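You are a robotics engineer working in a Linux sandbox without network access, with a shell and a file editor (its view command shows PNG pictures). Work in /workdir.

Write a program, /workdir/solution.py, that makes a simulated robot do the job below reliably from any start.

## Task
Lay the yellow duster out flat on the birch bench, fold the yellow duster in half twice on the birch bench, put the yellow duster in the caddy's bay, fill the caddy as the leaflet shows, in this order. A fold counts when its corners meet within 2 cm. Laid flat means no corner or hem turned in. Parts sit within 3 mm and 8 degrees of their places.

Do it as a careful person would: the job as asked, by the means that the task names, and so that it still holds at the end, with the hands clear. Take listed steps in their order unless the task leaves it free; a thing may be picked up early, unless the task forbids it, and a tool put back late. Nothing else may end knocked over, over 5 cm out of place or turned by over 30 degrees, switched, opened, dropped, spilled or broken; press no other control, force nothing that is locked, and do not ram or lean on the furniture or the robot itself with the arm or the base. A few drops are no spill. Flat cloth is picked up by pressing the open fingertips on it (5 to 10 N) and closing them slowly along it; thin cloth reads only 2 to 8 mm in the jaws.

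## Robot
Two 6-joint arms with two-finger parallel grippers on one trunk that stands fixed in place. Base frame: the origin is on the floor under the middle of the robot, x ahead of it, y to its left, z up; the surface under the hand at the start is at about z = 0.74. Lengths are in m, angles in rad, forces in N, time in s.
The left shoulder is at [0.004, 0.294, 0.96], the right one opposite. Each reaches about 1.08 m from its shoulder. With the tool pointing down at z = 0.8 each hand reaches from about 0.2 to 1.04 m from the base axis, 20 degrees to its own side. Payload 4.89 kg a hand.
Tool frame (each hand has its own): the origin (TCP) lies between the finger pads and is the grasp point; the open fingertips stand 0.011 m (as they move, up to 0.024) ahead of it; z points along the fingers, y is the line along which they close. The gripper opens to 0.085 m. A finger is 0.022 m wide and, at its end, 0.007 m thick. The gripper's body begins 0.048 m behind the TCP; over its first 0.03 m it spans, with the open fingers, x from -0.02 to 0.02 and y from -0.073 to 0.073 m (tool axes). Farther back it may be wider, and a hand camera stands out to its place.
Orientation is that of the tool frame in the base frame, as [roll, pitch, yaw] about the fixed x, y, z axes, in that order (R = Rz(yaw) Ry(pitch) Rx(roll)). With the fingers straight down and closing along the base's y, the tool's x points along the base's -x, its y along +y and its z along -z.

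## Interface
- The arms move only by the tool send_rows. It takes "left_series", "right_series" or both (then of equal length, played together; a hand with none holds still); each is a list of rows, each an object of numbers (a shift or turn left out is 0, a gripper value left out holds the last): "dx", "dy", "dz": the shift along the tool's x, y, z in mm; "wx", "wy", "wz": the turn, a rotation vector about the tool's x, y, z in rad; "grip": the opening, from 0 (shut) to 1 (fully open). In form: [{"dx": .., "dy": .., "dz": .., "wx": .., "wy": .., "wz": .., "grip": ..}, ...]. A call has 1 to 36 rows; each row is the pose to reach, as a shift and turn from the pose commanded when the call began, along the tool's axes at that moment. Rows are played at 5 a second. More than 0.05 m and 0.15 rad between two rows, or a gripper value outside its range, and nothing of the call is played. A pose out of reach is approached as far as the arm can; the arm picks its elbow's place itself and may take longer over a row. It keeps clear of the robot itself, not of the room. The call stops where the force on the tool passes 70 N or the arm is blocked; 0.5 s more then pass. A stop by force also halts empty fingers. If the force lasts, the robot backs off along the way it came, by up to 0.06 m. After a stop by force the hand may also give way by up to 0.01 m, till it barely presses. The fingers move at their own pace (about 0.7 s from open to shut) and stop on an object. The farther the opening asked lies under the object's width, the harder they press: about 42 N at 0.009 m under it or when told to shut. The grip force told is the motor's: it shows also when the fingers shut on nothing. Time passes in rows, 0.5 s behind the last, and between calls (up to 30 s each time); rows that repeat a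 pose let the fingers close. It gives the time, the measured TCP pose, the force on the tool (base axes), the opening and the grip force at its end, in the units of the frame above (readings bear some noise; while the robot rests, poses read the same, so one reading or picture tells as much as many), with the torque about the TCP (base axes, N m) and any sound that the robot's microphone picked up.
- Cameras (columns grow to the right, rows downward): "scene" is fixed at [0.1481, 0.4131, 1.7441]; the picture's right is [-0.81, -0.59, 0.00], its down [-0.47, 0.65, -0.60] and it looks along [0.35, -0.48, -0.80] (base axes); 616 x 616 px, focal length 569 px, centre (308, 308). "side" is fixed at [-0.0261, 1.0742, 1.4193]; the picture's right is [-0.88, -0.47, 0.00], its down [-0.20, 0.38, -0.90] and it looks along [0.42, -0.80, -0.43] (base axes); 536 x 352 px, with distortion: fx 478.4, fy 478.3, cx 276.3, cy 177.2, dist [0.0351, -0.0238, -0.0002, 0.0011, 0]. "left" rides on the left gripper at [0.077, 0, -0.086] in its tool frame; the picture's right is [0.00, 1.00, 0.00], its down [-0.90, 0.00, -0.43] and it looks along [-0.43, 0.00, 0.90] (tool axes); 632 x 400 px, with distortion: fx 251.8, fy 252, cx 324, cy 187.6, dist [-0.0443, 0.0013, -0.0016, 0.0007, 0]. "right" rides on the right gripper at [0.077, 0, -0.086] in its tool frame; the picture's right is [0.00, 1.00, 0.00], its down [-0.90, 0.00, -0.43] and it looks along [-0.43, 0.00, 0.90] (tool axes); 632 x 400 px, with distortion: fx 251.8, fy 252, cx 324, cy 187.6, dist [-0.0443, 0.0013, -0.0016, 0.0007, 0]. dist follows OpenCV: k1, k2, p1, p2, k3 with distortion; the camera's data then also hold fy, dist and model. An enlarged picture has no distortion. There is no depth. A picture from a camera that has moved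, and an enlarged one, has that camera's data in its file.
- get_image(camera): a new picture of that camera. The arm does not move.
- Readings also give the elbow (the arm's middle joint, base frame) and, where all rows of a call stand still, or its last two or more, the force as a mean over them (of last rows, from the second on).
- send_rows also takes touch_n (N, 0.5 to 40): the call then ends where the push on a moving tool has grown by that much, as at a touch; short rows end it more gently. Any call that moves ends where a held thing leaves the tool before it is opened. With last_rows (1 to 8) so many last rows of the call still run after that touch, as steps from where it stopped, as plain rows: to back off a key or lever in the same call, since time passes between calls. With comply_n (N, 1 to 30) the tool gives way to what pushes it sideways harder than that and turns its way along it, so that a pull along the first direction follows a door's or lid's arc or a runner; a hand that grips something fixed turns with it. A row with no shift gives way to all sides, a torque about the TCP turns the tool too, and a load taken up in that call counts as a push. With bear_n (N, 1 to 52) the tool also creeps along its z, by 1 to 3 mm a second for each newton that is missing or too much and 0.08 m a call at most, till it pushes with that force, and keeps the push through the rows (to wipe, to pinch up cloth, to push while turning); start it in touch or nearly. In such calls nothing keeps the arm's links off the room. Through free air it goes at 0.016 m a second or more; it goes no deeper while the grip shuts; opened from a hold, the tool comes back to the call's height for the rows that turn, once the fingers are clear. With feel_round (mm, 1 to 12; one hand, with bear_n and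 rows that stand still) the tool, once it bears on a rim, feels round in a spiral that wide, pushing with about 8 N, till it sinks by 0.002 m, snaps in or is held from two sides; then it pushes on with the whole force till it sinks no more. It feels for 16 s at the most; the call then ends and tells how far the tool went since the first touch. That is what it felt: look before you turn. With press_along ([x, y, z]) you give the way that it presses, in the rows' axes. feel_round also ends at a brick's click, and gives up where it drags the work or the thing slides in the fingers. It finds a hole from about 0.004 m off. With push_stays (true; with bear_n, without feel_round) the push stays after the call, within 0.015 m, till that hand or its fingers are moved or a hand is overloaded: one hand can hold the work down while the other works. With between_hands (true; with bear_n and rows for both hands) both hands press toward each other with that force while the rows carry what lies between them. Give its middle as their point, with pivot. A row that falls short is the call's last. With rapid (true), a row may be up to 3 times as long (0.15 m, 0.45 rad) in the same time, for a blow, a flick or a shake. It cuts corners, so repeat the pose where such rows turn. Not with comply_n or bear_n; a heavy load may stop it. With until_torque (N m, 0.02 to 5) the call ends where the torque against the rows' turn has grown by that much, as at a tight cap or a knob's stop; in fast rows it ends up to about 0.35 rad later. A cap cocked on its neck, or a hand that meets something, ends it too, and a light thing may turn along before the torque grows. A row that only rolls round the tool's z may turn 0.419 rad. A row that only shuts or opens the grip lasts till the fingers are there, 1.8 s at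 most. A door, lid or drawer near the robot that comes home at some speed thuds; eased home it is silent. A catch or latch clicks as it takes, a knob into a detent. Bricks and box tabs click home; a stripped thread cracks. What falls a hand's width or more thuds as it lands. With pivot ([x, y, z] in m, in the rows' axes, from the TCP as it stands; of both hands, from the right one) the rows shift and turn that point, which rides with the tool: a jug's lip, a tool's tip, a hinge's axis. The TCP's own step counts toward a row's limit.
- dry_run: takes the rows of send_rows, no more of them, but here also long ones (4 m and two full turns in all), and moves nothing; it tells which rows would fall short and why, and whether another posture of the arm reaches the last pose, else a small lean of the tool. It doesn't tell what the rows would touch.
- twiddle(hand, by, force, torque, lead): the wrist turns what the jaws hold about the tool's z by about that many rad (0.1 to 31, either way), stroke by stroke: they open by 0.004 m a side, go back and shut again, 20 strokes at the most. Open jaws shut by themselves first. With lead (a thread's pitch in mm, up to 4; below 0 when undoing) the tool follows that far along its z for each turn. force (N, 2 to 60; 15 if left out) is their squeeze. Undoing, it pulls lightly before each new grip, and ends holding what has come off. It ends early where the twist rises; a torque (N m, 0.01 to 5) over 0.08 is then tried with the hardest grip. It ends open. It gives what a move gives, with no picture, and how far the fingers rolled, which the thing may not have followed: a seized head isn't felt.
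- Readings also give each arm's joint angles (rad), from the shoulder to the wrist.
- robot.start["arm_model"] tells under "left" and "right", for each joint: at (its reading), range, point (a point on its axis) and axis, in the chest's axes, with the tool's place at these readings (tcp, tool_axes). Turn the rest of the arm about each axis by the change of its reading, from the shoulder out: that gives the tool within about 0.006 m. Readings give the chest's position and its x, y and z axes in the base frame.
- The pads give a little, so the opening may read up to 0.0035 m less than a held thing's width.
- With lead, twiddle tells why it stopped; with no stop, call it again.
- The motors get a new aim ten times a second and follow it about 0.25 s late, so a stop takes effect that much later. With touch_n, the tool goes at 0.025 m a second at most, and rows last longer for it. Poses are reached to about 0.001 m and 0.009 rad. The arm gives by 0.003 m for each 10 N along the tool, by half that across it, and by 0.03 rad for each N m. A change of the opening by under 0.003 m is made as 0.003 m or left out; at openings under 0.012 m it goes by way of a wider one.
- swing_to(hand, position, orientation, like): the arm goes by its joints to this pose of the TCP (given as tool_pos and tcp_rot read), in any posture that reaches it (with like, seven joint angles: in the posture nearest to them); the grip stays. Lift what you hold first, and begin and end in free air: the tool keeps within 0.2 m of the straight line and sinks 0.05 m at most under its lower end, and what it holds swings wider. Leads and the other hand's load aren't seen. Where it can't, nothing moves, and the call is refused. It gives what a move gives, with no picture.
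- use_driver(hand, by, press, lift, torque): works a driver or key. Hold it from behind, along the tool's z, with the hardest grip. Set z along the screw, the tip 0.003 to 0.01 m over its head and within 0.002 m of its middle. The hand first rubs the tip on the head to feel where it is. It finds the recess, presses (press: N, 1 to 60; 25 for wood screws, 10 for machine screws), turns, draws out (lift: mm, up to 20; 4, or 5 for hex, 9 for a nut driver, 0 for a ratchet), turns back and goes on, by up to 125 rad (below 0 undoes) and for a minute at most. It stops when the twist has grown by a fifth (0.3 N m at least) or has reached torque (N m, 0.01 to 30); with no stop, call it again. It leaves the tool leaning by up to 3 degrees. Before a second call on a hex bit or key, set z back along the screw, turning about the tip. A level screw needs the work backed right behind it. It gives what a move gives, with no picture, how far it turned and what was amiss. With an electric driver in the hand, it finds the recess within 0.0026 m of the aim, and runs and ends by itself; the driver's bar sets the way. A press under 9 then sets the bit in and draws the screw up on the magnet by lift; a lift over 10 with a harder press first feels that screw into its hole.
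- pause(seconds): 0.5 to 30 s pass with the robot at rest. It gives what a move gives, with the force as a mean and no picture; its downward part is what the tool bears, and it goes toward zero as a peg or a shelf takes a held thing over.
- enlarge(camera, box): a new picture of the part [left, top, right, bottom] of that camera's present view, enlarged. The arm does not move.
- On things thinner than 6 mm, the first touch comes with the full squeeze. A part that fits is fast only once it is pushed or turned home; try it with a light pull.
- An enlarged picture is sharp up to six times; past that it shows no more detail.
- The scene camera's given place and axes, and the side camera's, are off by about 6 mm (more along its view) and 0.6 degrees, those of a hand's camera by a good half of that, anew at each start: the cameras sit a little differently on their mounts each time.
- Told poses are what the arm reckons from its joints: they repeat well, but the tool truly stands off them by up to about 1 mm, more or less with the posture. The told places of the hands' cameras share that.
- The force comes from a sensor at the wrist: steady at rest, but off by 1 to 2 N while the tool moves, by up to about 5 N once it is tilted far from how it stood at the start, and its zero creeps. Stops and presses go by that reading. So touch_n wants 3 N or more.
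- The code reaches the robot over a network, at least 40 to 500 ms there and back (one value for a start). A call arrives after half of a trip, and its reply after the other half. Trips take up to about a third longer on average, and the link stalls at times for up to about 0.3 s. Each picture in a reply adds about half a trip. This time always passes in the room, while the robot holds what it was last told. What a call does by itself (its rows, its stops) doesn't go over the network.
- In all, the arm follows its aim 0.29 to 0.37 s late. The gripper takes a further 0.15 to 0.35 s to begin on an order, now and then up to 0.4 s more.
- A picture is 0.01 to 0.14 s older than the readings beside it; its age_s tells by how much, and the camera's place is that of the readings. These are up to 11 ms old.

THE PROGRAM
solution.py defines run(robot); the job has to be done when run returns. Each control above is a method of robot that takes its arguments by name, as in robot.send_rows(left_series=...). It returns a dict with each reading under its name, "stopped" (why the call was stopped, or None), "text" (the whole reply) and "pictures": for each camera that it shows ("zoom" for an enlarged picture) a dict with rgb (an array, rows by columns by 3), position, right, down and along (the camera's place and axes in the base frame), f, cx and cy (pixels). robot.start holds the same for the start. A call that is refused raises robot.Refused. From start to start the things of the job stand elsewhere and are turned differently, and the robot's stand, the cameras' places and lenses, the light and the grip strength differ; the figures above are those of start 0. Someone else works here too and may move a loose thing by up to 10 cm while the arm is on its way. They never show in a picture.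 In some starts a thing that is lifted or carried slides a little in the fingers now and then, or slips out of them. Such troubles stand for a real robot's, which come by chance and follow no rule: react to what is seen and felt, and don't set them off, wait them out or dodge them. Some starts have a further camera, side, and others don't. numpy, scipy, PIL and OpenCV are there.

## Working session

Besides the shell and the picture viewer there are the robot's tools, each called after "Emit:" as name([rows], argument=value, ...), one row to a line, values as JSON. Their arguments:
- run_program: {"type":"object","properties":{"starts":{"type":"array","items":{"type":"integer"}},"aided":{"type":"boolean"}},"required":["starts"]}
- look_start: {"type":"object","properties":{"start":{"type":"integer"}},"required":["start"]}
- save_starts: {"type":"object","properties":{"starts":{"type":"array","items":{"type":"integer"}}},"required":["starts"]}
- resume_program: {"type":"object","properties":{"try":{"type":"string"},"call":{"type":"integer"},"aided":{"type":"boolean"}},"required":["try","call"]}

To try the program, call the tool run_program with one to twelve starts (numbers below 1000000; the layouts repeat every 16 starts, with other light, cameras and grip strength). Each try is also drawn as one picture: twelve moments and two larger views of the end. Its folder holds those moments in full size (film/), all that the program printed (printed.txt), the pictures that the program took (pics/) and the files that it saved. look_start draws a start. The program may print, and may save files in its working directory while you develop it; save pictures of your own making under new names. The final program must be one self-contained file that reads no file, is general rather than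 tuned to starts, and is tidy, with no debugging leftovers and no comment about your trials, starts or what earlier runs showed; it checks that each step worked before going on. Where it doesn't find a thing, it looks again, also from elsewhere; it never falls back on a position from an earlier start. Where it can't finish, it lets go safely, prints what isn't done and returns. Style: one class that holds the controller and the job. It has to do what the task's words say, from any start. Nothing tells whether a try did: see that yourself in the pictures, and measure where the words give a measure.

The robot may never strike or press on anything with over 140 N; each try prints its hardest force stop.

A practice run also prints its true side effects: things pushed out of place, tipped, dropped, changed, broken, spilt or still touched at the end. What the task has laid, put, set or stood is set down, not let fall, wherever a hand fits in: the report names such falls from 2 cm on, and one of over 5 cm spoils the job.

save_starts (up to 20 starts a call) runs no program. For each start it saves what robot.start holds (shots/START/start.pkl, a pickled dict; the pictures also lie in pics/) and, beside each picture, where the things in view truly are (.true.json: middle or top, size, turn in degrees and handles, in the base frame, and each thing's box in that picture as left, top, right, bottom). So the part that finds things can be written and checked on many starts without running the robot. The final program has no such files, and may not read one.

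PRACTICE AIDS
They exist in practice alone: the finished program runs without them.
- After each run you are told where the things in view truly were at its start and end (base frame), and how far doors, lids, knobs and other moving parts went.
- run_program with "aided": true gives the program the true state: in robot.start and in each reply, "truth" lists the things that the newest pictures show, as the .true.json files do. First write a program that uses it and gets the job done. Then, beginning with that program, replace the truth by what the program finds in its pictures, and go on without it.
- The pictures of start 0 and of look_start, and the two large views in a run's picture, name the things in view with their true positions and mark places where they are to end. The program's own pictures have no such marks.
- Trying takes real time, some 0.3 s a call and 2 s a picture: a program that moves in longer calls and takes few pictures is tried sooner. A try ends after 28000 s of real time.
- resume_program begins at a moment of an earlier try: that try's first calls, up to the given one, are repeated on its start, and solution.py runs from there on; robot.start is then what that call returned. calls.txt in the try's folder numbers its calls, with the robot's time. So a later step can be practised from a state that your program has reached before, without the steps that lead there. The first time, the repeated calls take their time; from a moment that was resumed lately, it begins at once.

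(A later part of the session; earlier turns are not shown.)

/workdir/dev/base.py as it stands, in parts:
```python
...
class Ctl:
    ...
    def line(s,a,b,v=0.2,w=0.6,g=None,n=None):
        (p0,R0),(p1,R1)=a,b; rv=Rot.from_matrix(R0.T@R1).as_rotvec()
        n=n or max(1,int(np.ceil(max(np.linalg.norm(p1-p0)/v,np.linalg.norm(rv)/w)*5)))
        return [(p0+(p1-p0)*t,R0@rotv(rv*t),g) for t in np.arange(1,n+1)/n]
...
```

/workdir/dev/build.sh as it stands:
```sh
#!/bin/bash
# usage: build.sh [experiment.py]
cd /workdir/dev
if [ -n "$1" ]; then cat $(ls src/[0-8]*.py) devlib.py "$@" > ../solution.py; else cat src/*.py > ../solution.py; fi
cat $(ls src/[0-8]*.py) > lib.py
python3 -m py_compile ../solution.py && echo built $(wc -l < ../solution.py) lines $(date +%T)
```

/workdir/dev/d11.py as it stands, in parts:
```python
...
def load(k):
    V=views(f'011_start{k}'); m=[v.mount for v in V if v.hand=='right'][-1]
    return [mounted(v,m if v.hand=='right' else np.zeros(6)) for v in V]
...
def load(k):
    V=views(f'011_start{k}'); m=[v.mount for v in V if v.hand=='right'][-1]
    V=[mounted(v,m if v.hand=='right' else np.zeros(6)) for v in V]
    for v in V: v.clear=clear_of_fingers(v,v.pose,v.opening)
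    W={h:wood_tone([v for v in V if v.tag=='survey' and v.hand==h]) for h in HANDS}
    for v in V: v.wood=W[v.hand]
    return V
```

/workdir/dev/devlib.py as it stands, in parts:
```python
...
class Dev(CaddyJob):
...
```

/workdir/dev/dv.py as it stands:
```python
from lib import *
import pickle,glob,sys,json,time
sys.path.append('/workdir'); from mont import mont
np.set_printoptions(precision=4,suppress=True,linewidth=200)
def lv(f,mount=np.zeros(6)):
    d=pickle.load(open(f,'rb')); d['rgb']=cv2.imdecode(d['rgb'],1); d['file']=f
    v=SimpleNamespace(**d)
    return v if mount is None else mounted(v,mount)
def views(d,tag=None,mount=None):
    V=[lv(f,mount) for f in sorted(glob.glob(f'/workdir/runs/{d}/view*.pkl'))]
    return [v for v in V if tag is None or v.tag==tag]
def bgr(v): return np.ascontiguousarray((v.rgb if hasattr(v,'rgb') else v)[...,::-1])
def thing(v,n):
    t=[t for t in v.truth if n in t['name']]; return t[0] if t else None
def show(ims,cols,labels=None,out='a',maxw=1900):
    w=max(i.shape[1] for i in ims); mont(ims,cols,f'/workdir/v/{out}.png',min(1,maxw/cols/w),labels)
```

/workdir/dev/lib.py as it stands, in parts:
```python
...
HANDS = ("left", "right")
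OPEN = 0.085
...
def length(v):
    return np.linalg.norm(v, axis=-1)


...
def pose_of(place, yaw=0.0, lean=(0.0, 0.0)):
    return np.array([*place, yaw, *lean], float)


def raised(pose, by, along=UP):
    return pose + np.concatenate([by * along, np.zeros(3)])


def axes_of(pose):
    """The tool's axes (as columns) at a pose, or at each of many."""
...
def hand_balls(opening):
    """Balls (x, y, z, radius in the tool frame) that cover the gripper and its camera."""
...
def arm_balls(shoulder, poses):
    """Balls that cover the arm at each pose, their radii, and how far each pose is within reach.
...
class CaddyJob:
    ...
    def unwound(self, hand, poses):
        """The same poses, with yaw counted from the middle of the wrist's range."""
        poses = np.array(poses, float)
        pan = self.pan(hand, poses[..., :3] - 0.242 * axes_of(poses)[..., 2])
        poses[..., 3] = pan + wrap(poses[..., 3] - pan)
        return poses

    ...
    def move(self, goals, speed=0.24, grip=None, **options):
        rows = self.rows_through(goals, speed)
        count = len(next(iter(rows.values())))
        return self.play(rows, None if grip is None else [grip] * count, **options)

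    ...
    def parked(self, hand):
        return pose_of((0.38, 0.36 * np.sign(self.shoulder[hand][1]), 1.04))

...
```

```bash
cd /workdir/dev; head -c 1500 /workdir/runs/014_start16/log.txt; cat > e17.py <<'E'
def run(robot):
    j=Dev(robot); h='left'; out=[]; rng=np.random.default_rng(int(1e6*abs(robot.start['pictures']['left']['position'][1])))
    j.move({h:j.parked(h) for h in HANDS})
    def ok(h,p):
        P=[raised(p,0.15,np.array([1,0,0.])),p]; A=axes_of(j.aim[h])
        rows=[dict(zip(("dx","dy","dz","wx","wy","wz"),np.r_[(q[:3]-j.aim[h][:3])@A*1000,Rotation.from_matrix(A.T@axes_of(q)).as_rotvec()].tolist())) for q in P]
        r=robot.dry_run(**{h+'_series':rows}); t=r['text']; out.append((h,p,t)); return 'would fall short' not in t
    t0=time.time()
    while len(out)<420:
        h='left' if rng.random()<.8 else 'right'; y=rng.uniform(.15,.6) if h=='left' else rng.uniform(-.3,.3)
        z=rng.choice([.765,.8,.9,1.03]); yaw=rng.uniform(-2.4,2.4); lean=rng.uniform(-.7,.7,2)*(rng.random()<.8)
        lo,hi=.12,.45
        for _ in range(6):
            x=(lo+hi)/2; p=j.unwound(h,pose_of((x,y,z),yaw,lean))
            if ok(h,p): hi=x
            else: lo=x
    pickle.dump((j.shoulder,out),open('probe.pkl','wb'))
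E
./build.sh e17.py
```

```text
[0 0] ['stopped', 'text', 'every row is in reach', 'pictures'] every row is in reach
[0 0] -0.1 3.14 0.85 0.26 [0.0573] right hand would fall short: row 1 (row 1: the arm would meet the robot's body; short by 0.018 m and 0.122 rad; no clear posture reaches the last pose from here; it does with the tool turned by [-0.122, 0.192, -0.14] rad about the base axes)
[0 0] -0.1 3.14 0.5 0.18 [0.0333] right hand would fall short: row 1 (row 1: the arm would meet the robot's body; short by 0.026 m and 0.175 rad; no clear posture reaches the last pose from here; it does with the tool turned by [0.0, 0.524, 0.0] rad about the base axes)
[0 0] -0.1 0 0.85 0.3 [0.0687] right hand would fall short: row 1 (row 1: the arm would meet the robot's body; short by 0.151 m and 0.297 rad; no clear posture reaches the last pose from here; it does with the tool turned by [0.0, 0.262, 0.0] rad about the base axes)
[0 0] -0.1 0 0 0.16 [0.0537] right hand would fall short: row 1 (row 1: the arm would meet the robot's body; short by 0.032 m and 0.0 rad; no clear posture reaches the last pose from here)
[0 0] -0.2 3.14 0.85 0.42 [0.011] right hand would fall short: row 1 (row 1: the arm would meet the robot's body; short by 0.005 m and 0.035 rad; no clear posture reaches the last pose from here; it does with the tool turned by [0.175, 0.0, 0.192] rad about the base axes)
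[0 0] -0.2 3.14 0.5 0.34 [-0.0084] right hand would fall short: row 1 (row 1: the arm would meet the robot's body; short by 0.031 m and 0built 1809 lines 22:59:11
```

Emit:
run_program(starts=[100,101,102], aided=true)

```text
start 100: the program ran to its end; ended at 128 s after 421 calls; force stops 0; side effects: none; picture: runs/032_start100/film.png
truly, at the start (base frame, m): yellow duster middle [0.628, 0.272, 0.755], its own corners [[0.626, 0.248, 0.741], [0.516, 0.257, 0.743], [0.605, 0.319, 0.77], [0.721, 0.241, 0.741]], 23% lying open; birch bench top [0.785, 0.02, 0.74], turned 90.0 degrees; caddy's bay top [0.65, 0.024, 0.747], turned -85.0 degrees; finishing caddy middle [0.583, 0.018, 0.754], turned -85.0 degrees; pine stain bottle middle [0.497, -0.31, 0.783], turned -16.0 degrees; cherry stain bottle middle [0.541, -0.235, 0.783], turned 113.0 degrees; mahogany stain bottle middle [0.59, -0.37, 0.783], turned 111.0 degrees; walnut stain bottle middle [0.632, -0.239, 0.783], turned -135.0 degrees; ebony stain bottle middle [0.699, -0.226, 0.783], turned 118.0 degrees; clear wax jar middle [0.496, -0.376, 0.772], turned -92.0 degrees; dark wax jar middle [0.632, -0.315, 0.772], turned -17.0 degrees; gilt cream jar middle [0.563, -0.314, 0.772], turned -92.0 degrees; stubby wax brush middle [0.704, -0.287, 0.81], turned -92.0 degrees; stubby wax brush middle [0.702, -0.351, 0.81], turned -92.0 degrees; stain board middle [0.598, -0.315, 0.756], turned -92.0 degrees; caddy leaflet middle [0.907, -0.069, 0.873], turned -90.0 degrees
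truly, at the end (base frame, m): yellow duster middle [0.628, 0.272, 0.755], its own corners [[0.626, 0.248, 0.741], [0.516, 0.257, 0.743], [0.605, 0.319, 0.77], [0.721, 0.241, 0.741]], 23% lying open; birch bench top [0.785, 0.02, 0.74], turned 90.0 degrees; caddy's bay top [0.65, 0.024, 0.747], turned -85.0 degrees; finishing caddy middle [0.583, 0.018, 0.754], turned -85.0 degrees; pine stain bottle middle [0.497, -0.31, 0.783], turned -16.0 degrees; cherry stain bottle middle [0.541, -0.235, 0.783], turned 113.0 degrees; mahogany stain bottle middle [0.59, -0.37, 0.783], turned 111.0 degrees; walnut stain bottle middle [0.632, -0.239, 0.783], turned -135.0 degrees; ebony stain bottle middle [0.699, -0.226, 0.783], turned 118.0 degrees; clear wax jar middle [0.496, -0.376, 0.772], turned -92.0 degrees; dark wax jar middle [0.632, -0.315, 0.772], turned -17.0 degrees; gilt cream jar middle [0.563, -0.314, 0.772], turned -92.0 degrees; stubby wax brush middle [0.704, -0.287, 0.81], turned -92.0 degrees; stubby wax brush middle [0.702, -0.351, 0.81], turned -92.0 degrees; stain board middle [0.598, -0.315, 0.756], turned -92.0 degrees

start 101: the program ran to its end; ended at 35 s after 421 calls; force stops 0; side effects: none; picture: runs/032_start101/film.png
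truly, at the start (base frame, m): yellow duster middle [0.561, 0.275, 0.756], its own corners [[0.574, 0.267, 0.741], [0.474, 0.256, 0.76], [0.479, 0.232, 0.757], [0.703, 0.278, 0.741]], 29% lying open; birch bench top [0.785, 0.07, 0.74], turned 90.0 degrees; caddy's bay top [0.665, 0.027, 0.747], turned -90.0 degrees; finishing caddy middle [0.598, 0.027, 0.754], turned -90.0 degrees; pine stain bottle middle [0.637, -0.41, 0.752], turned 6.0 degrees; cherry stain bottle middle [0.571, -0.368, 0.783], turned 6.0 degrees; mahogany stain bottle middle [0.395, -0.197, 0.752], turned -89.0 degrees; walnut stain bottle middle [0.631, -0.223, 0.783], turned 59.0 degrees; ebony stain bottle middle [0.568, -0.218, 0.783], turned 80.0 degrees; clear wax jar middle [0.394, -0.275, 0.759], turned -89.0 degrees; dark wax jar middle [0.762, -0.187, 0.759], turned 88.0 degrees; gilt cream jar middle [0.45, -0.343, 0.772], turned -163.0 degrees; stubby wax brush middle [0.68, -0.238, 0.81], turned -90.0 degrees; stubby wax brush middle [0.68, -0.302, 0.81], turned -90.0 degrees; stain board middle [0.575, -0.27, 0.756], turned -90.0 degrees; caddy leaflet middle [0.924, 0.025, 0.873], turned -89.0 degrees
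truly, at the end (base frame, m): yellow duster middle [0.561, 0.275, 0.756], its own corners [[0.574, 0.267, 0.741], [0.474, 0.256, 0.76], [0.479, 0.232, 0.757], [0.703, 0.278, 0.741]], 29% lying open; birch bench top [0.785, 0.07, 0.74], turned 90.0 degrees; caddy's bay top [0.665, 0.027, 0.747], turned -90.0 degrees; finishing caddy middle [0.598, 0.027, 0.754], turned -90.0 degrees; pine stain bottle middle [0.637, -0.41, 0.752], turned 6.0 degrees; cherry stain bottle middle [0.571, -0.368, 0.783], turned 6.0 degrees; mahogany stain bottle middle [0.395, -0.197, 0.752], turned -89.0 degrees; walnut stain bottle middle [0.631, -0.223, 0.783], turned 59.0 degrees; ebony stain bottle middle [0.568, -0.218, 0.783], turned 80.0 degrees; clear wax jar middle [0.394, -0.275, 0.759], turned -89.0 degrees; dark wax jar middle [0.762, -0.187, 0.759], turned 88.0 degrees; gilt cream jar middle [0.45, -0.343, 0.772], turned -163.0 degrees; stubby wax brush middle [0.68, -0.238, 0.81], turned -90.0 degrees; stubby wax brush middle [0.68, -0.302, 0.81], turned -90.0 degrees; stain board middle [0.575, -0.27, 0.756], turned -90.0 degrees

start 102: the program ran to its end; ended at 92 s after 421 calls; force stops 0; side effects: none; picture: runs/032_start102/film.png
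truly, at the start (base frame, m): yellow duster middle [0.546, 0.308, 0.755], its own corners [[0.557, 0.287, 0.741], [0.465, 0.302, 0.77], [0.462, 0.249, 0.755], [0.666, 0.28, 0.741]], 31% lying open; birch bench top [0.685, 0.07, 0.74], turned 90.0 degrees; caddy's bay top [0.553, 0.011, 0.747], turned -99.0 degrees; finishing caddy middle [0.487, 0.022, 0.754], turned -99.0 degrees; pine stain bottle middle [0.443, -0.336, 0.783], turned -147.0 degrees; cherry stain bottle middle [0.532, -0.347, 0.783], turned 83.0 degrees; mahogany stain bottle middle [0.301, -0.175, 0.752], turned -97.0 degrees; walnut stain bottle middle [0.347, -0.28, 0.783], turned -76.0 degrees; ebony stain bottle middle [0.435, -0.182, 0.783], turned -122.0 degrees; clear wax jar middle [0.343, -0.344, 0.772], turned 28.0 degrees; dark wax jar middle [0.506, -0.255, 0.772], turned 28.0 degrees; gilt cream jar middle [0.42, -0.249, 0.772], turned 124.0 degrees; stubby wax brush middle [0.58, -0.238, 0.81], turned -90.0 degrees; stubby wax brush middle [0.58, -0.302, 0.81], turned -90.0 degrees; caddy leaflet middle [0.816, 0.001, 0.873], turned -82.0 degrees; stain board middle [0.475, -0.27, 0.756], turned -90.0 degrees
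truly, at the end (base frame, m): yellow duster middle [0.546, 0.308, 0.755], its own corners [[0.557, 0.287, 0.741], [0.465, 0.302, 0.77], [0.462, 0.249, 0.755], [0.666, 0.28, 0.741]], 31% lying open; birch bench top [0.685, 0.07, 0.74], turned 90.0 degrees; caddy's bay top [0.553, 0.011, 0.747], turned -99.0 degrees; finishing caddy middle [0.487, 0.022, 0.754], turned -99.0 degrees; pine stain bottle middle [0.443, -0.336, 0.783], turned -147.0 degrees; cherry stain bottle middle [0.532, -0.347, 0.783], turned 83.0 degrees; mahogany stain bottle middle [0.301, -0.175, 0.752], turned -97.0 degrees; walnut stain bottle middle [0.347, -0.28, 0.783], turned -76.0 degrees; ebony stain bottle middle [0.435, -0.182, 0.783], turned -122.0 degrees; clear wax jar middle [0.343, -0.344, 0.772], turned 28.0 degrees; dark wax jar middle [0.506, -0.255, 0.772], turned 28.0 degrees; gilt cream jar middle [0.42, -0.249, 0.772], turned 124.0 degrees; stubby wax brush middle [0.58, -0.238, 0.81], turned -90.0 degrees; stubby wax brush middle [0.58, -0.302, 0.81], turned -90.0 degrees; stain board middle [0.475, -0.27, 0.756], turned -90.0 degrees; teal t-shirt middle [0.653, 0.595, 0.774], its own corners (two of the hem, then the upper outer ends) [[0.722, 0.595, 0.742], [0.666, 0.595, 0.741], [0.625, 0.689, 0.741], [0.712, 0.513, 0.745]], the middle of its top edge [0.562, 0.601, 0.741], 21% lying open
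```

```bash
cd /workdir/dev; cat > t33.py <<'E'
from dv import *
import re,collections
D=[];
for k in (100,101,102):
    sh,out=pickle.load(open(f'/workdir/runs/032_start{k}/probe.pkl','rb')); D+=[(h,p,t,sh[h]) for h,p,t in out]
why=lambda t:'ok' if 'fall short' not in t else 'body' if "body" in t else re.search(r'row \d: ([^(;]*)',t)[1][:25]
print(collections.Counter(why(t) for _,_,t,_ in D))
X=[];Y=[];W=[]
for h,p,t,sh in D:
    c,r,w=arm_balls(sh,p[None]); own=hand_balls(OPEN); hb=p[:3]+own[:,:3]@axes_of(p).T
    C=np.vstack([hb,c[0,-13:]]); R=np.r_[own[:,3],r[-13:]]
    g=lambda a,b,C=C,R=R:(length(C[:,None]-c[0,a:b])-R[:,None]-r[a:b]).min()
    q=C-sh; base=(np.hypot(length(q[:,:2]),np.maximum(np.abs(q[:,2]+0.05)-0.11,0))-R).min()
    trunk=(length(np.maximum(np.abs(C-[0,0,0.5])-[0.0,0.42,0.35],0))-R).min()
    X.append([g(0,3),g(3,11),base,trunk,w[0]]); Y.append(why(t)); W.append((h,p))
X=np.array(X);Y=np.array(Y); pickle.dump((X,Y,W,D),open('probe_all.pkl','wb'))
import itertools
ok=Y=='ok'; print('model ok & true bad',np.sum((X[:,4]>0)&~ok),collections.Counter(Y[(X[:,4]>0)&~ok]),'model bad & true ok',np.sum((X[:,4]<=0)&ok),'of',ok.sum())
m=(X[:,4]>0)
for k,n in enumerate(('housing','upper','base','trunk')):
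    print(n,'ok pct',np.percentile(X[ok,k],[0,1,5,20]).round(3),'bad pct',np.percentile(X[m&~ok,k],[5,50,80,95,100]).round(3))
im=np.full((600,1200,3),255,np.uint8)
for x,y in zip(X,Y):
    if x[4]>0:
        col=(0,160,0) if y=='ok' else (0,0,255) if y=='body' else (255,0,0)
        cv2.circle(im,(int(100+2000*x[0]),int(550-2000*x[1])),2,col,-1); cv2.circle(im,(int(700+2000*min(x[0],x[1])),int(650-2000*x[3])),2,col,-1)
for v in np.arange(0,.25,.05): cv2.line(im,(int(100+2000*v),0),(int(100+2000*v),600),(200,200,200)); cv2.line(im,(int(700+2000*v),0),(int(700+2000*v),600),(200,200,200)); cv2.line(im,(0,int(550-2000*v)),(1200,int(550-2000*v)),(200,200,200))
cv2.imwrite('/workdir/v/a.png',im)
E
python t33.py
```

```text
Counter({'ok': 741, 'body': 460, 'joint 6 at its end ': 30, 'the arm would meet the ot': 21, 'joint 3 at its end ': 5, "the arm can't take that p": 2, 'joint 3, 6 at its end ': 1})
model ok & true bad 121 Counter({np.str_('body'): 101, np.str_('the arm would meet the ot'): 16, np.str_('joint 6 at its end '): 3, np.str_('joint 3, 6 at its end '): 1}) model bad & true ok 334 of 741
housing ok pct [0.001 0.006 0.017 0.034] bad pct [-0.013  0.046  0.292  0.472  0.651]
upper ok pct [0.015 0.02  0.025 0.036] bad pct [-0.003  0.057  0.238  0.279  0.284]
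base ok pct [0.059 0.069 0.083 0.101] bad pct [0.074 0.14  0.368 0.532 0.708]
trunk ok pct [0.042 0.074 0.096 0.158] bad pct [0.076 0.156 0.206 0.236 0.379]
```

View /workdir/v/a.png

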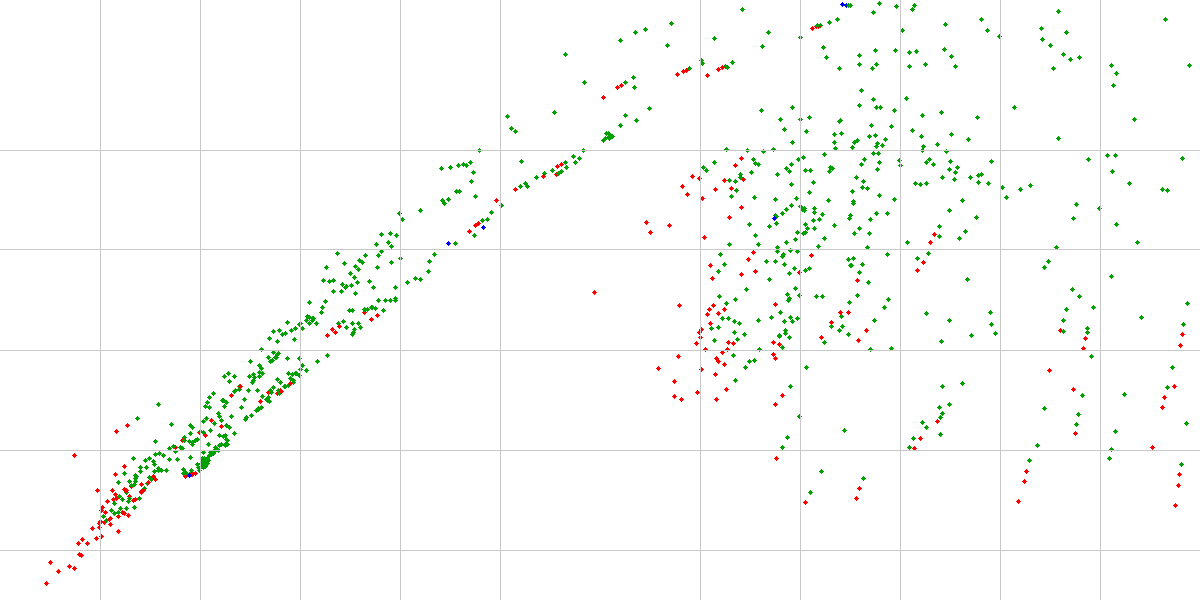

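```bash
cd /workdir/dev; cat > t34.py <<'E'
from dv import *
X,Y,W,D=pickle.load(open('probe_all.pkl','rb'))
keep=np.isin(Y,['ok','body'])&(X[:,4]>-0.03)
own=hand_balls(0.04); C=[];CA=[]
for h,p,t,sh in D:
    c,r,w=arm_balls(sh,p[None]); C.append(np.vstack([p[:3]+own[:,:3]@axes_of(p).T,c[0,14:]])); CA.append(c[0,:11])
C=np.array(C)[keep];CA=np.array(CA)[keep];R=np.r_[own[:,3],r[14:]]; y=(Y=='ok')[keep]; X=X[keep]; Wk=[w for w,k in zip(W,keep) if k]
sel=np.r_[np.arange(len(own)),len(R)-13+np.arange(13)]
self_gap=(length(C[:,sel,None]-CA[:,None])-R[sel,None]-r[:11]).min((1,2))
def trunk(q):
    a,b,top,c,zlo=q[:5]
    col=(np.hypot(np.maximum(np.hypot(C[...,0],C[...,1])-a,0),np.maximum(C[...,2]-top,0))-R).min(1)
    beam=(length(np.maximum(np.abs(C-[0,0,.96])-[0,.42,0],0))-R).min(1)-b
    return np.minimum(col,beam)
best=[]
for a in np.arange(.05,.22,.01):
  for b in np.arange(.04,.2,.01):
    for top in (.8,.9,1.,1.1):
      g=trunk((a,b,top,0,0))
      for t in (0.015,0.02,0.025,0.03):
        m=(g>0)&(self_gap>t); best.append((3*np.sum(m&~y)+np.sum(~m&y),np.sum(m&~y),np.sum(~m&y),round(a,2),round(b,2),top,t))
for b in sorted(best)[:6]: print(*b)
_,_,_,a,b,top,t=sorted(best)[0]; g=trunk((a,b,top,0,0)); m=(g>0)&(self_gap>t)
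for i in np.flatnonzero(m&~y)[::2][:20]: print(Wk[i][0],Wk[i][1].round(2),round(g[i],3),round(self_gap[i],3),X[i,4].round(3))
E
python t34.py
```

```text
249 28 165 0.21 0.09 0.8 0.03
250 33 151 0.21 0.07 0.8 0.03
251 35 146 0.21 0.06 0.8 0.03
252 37 141 0.21 0.04 0.8 0.03
253 37 142 0.21 0.05 0.8 0.03
254 29 167 0.17 0.09 0.9 0.03
right [ 0.18  0.21  0.76  0.02 -0.24  0.6 ] 0.003 0.24 0.07
right [ 0.16 -0.19  0.8   0.38 -0.48  0.15] 0.004 0.038 0.03
left [0.34 0.51 1.03 0.33 0.43 0.11] 0.121 0.083 -0.025
left [ 0.21  0.56  0.76 -1.57 -0.19 -0.68] 0.135 0.117 0.004
left [ 0.15  0.21  0.8   2.3  -0.68  0.11] 0.017 0.11 0.038
left [ 0.21  0.53  0.76  1.28 -0.22 -0.53] 0.091 0.056 0.041
left [ 0.18  0.56  0.76 -0.21  0.18 -0.68] 0.067 0.079 0.042
left [ 0.17  0.57  0.76  0.05 -0.4  -0.6 ] 0.129 0.112 0.084
left [ 0.26  0.34  0.9   2.13 -0.27 -0.32] 0.129 0.034 0.065
left [ 0.21  0.24  0.76  1.34 -0.14  0.16] 0.019 0.038 0.002
left [ 0.2   0.54  0.8   2.16 -0.7   0.64] 0.086 0.038 0.001
left [ 0.21  0.47  0.76  1.59 -0.6  -0.46] 0.125 0.07 0.057
left [ 0.2   0.22  0.76 -1.5  -0.52 -0.11] 0.058 0.079 0.044
left [ 0.22  0.35  0.9   1.72 -0.59 -0.22] 0.107 0.041 0.106
```

```bash
cd /workdir/dev; cat t12.py; cat ed.py; cat build.sh; grep -n "self.move(\|self.play(\|set_grip(" src/70_fill.py | cut -c1-170
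```

```text
from dv import *
import os
exec(open('devlib.py').read())
class R:
    Refused=Exception
    def __init__(s,k):
        s.start=pickle.load(open(f'/workdir/shots/{k%16}/start.pkl','rb')); T={}
        for f in glob.glob(f'/workdir/shots/{k%16}/pics/*.true.json'):
            J=json.load(open(f)); J=J if isinstance(J,list) else [v for v in J.values() if isinstance(v,list)][0]
            for t in J: T[t['name']]=t
        s.start['truth']=list(T.values())
def fake(mid,yaw,a,b):
    c=mid+turned(np.array([(-a,-b),(a,-b),(a,b),(-a,b)])/2,yaw)
    o=np.vstack([np.linspace(p,q,int(length(q-p)/STRIDE),endpoint=False) for p,q in zip(c,np.roll(c,-1,0))])
    return SimpleNamespace(outline=o,thickness=np.full(len(o),.002))
if __name__=='__main__':
  for k in map(int,sys.argv[1:]):
    j=Dev(R(k)); j.log=lambda *a:0
    try: j.true_room()
    except Exception as e: print(k,'no truth',e); continue
    j.variant='E'; j.aim={h:j.parked(h) for h in HANDS}; out=[]; got=[]
    def carry(p,*a): got.append(p); j.spine=p.drag; out.append('n%d c%.1f e%.2f s%s'%(len(p.pinches),p.cost,p.end[0]-j.corner[0],list(p.splays.values())))
    j.carry=carry
    mid,yaw=np.array([j.corner[0]+.16,j.lane(.3,.295)]),0
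    def T(f,*a):
        t=time.time()
        try: f(*a)
        except RuntimeError as e: out.append('FAIL')
        out[-1]+=' t%.0f'%(time.time()-t)
    F=fake(mid,yaw,.275,.275); n=len(F.outline)//4
    import lib
    for side in (0,):
        lib.find_hems=lambda d:[(1,side*n,(side+1)*n)]; o=j.plan_carry; j.plan_carry=lambda h,e:o(h,e) if len(h)==2 else None
        T(j.spread,F,0); j.plan_carry=o
    T(j.fold,F,0,0); p=got[-1]
    T(j.fold,fake(p.end[:2]-.058*way(p.drag),p.drag,.14,.28),0,1); p=got[-1]
    T(j.stow,fake(p.end[:2]-.055*way(p.drag),p.drag,.14,.14),0,'A'); out[-1]+=' drag %.1f tilt %.1f'%(got[-1].drag,got[-1].course[-1][2])
    print(k,j.corner,'lane',(mid-j.corner).round(2),'|',' | '.join(out))
def sub(f,a,b,n=1):
    p='/workdir/dev/'+(f if f.startswith(('dev','e')) else 'src/'+f); s=open(p).read(); assert a in s,(f,a); assert n==0 or s.count(a)==n,(f,a,s.count(a)); open(p,'w').write(s.replace(a,b))
def between(f,a,b,new):
    p='/workdir/dev/'+(f if f.startswith(('dev','e')) else 'src/'+f); s=open(p).read(); i=s.index(a); j=s.index(b,i+1) if b else len(s); open(p,'w').write(s[:i]+new+s[j:])
#!/bin/bash
# usage: build.sh [experiment.py]
cd /workdir/dev
if [ -n "$1" ]; then cat $(ls src/[0-8]*.py) devlib.py "$@" > ../solution.py; else cat src/*.py > ../solution.py; fi
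cat $(ls src/[0-8]*.py) > lib.py
python3 -m py_compile ../solution.py && echo built $(wc -l < ../solution.py) lines $(date +%T)
151:        return bool(self.move({"right": pose}, speed, touch_n=5))
160:            self.set_grip(["right"], [0, 0])
164:                return self.move({"right": raised(pose, 0.04 if kind is BRUSH else 0.012, load.back)}, 0.06)
170:        self.set_grip(["right"], [opening] * 2)
172:        self.move({"right": raised(self.aim["right"], rise, back)}, 0.1)
225:        self.move({"right": raised(goal, depth + 0.006)}, 0.05)
231:                self.set_grip(["right"], [0] * 14, bear_n=11, press_along=(-UP @ axes_of(goal)).tolist(), **options)
234:            self.move({"right": raised(goal, depth + 0.02)}, 0.05)
253:        self.move({"right": raised(self.aim["right"], 0.015)}, 0.05)
```

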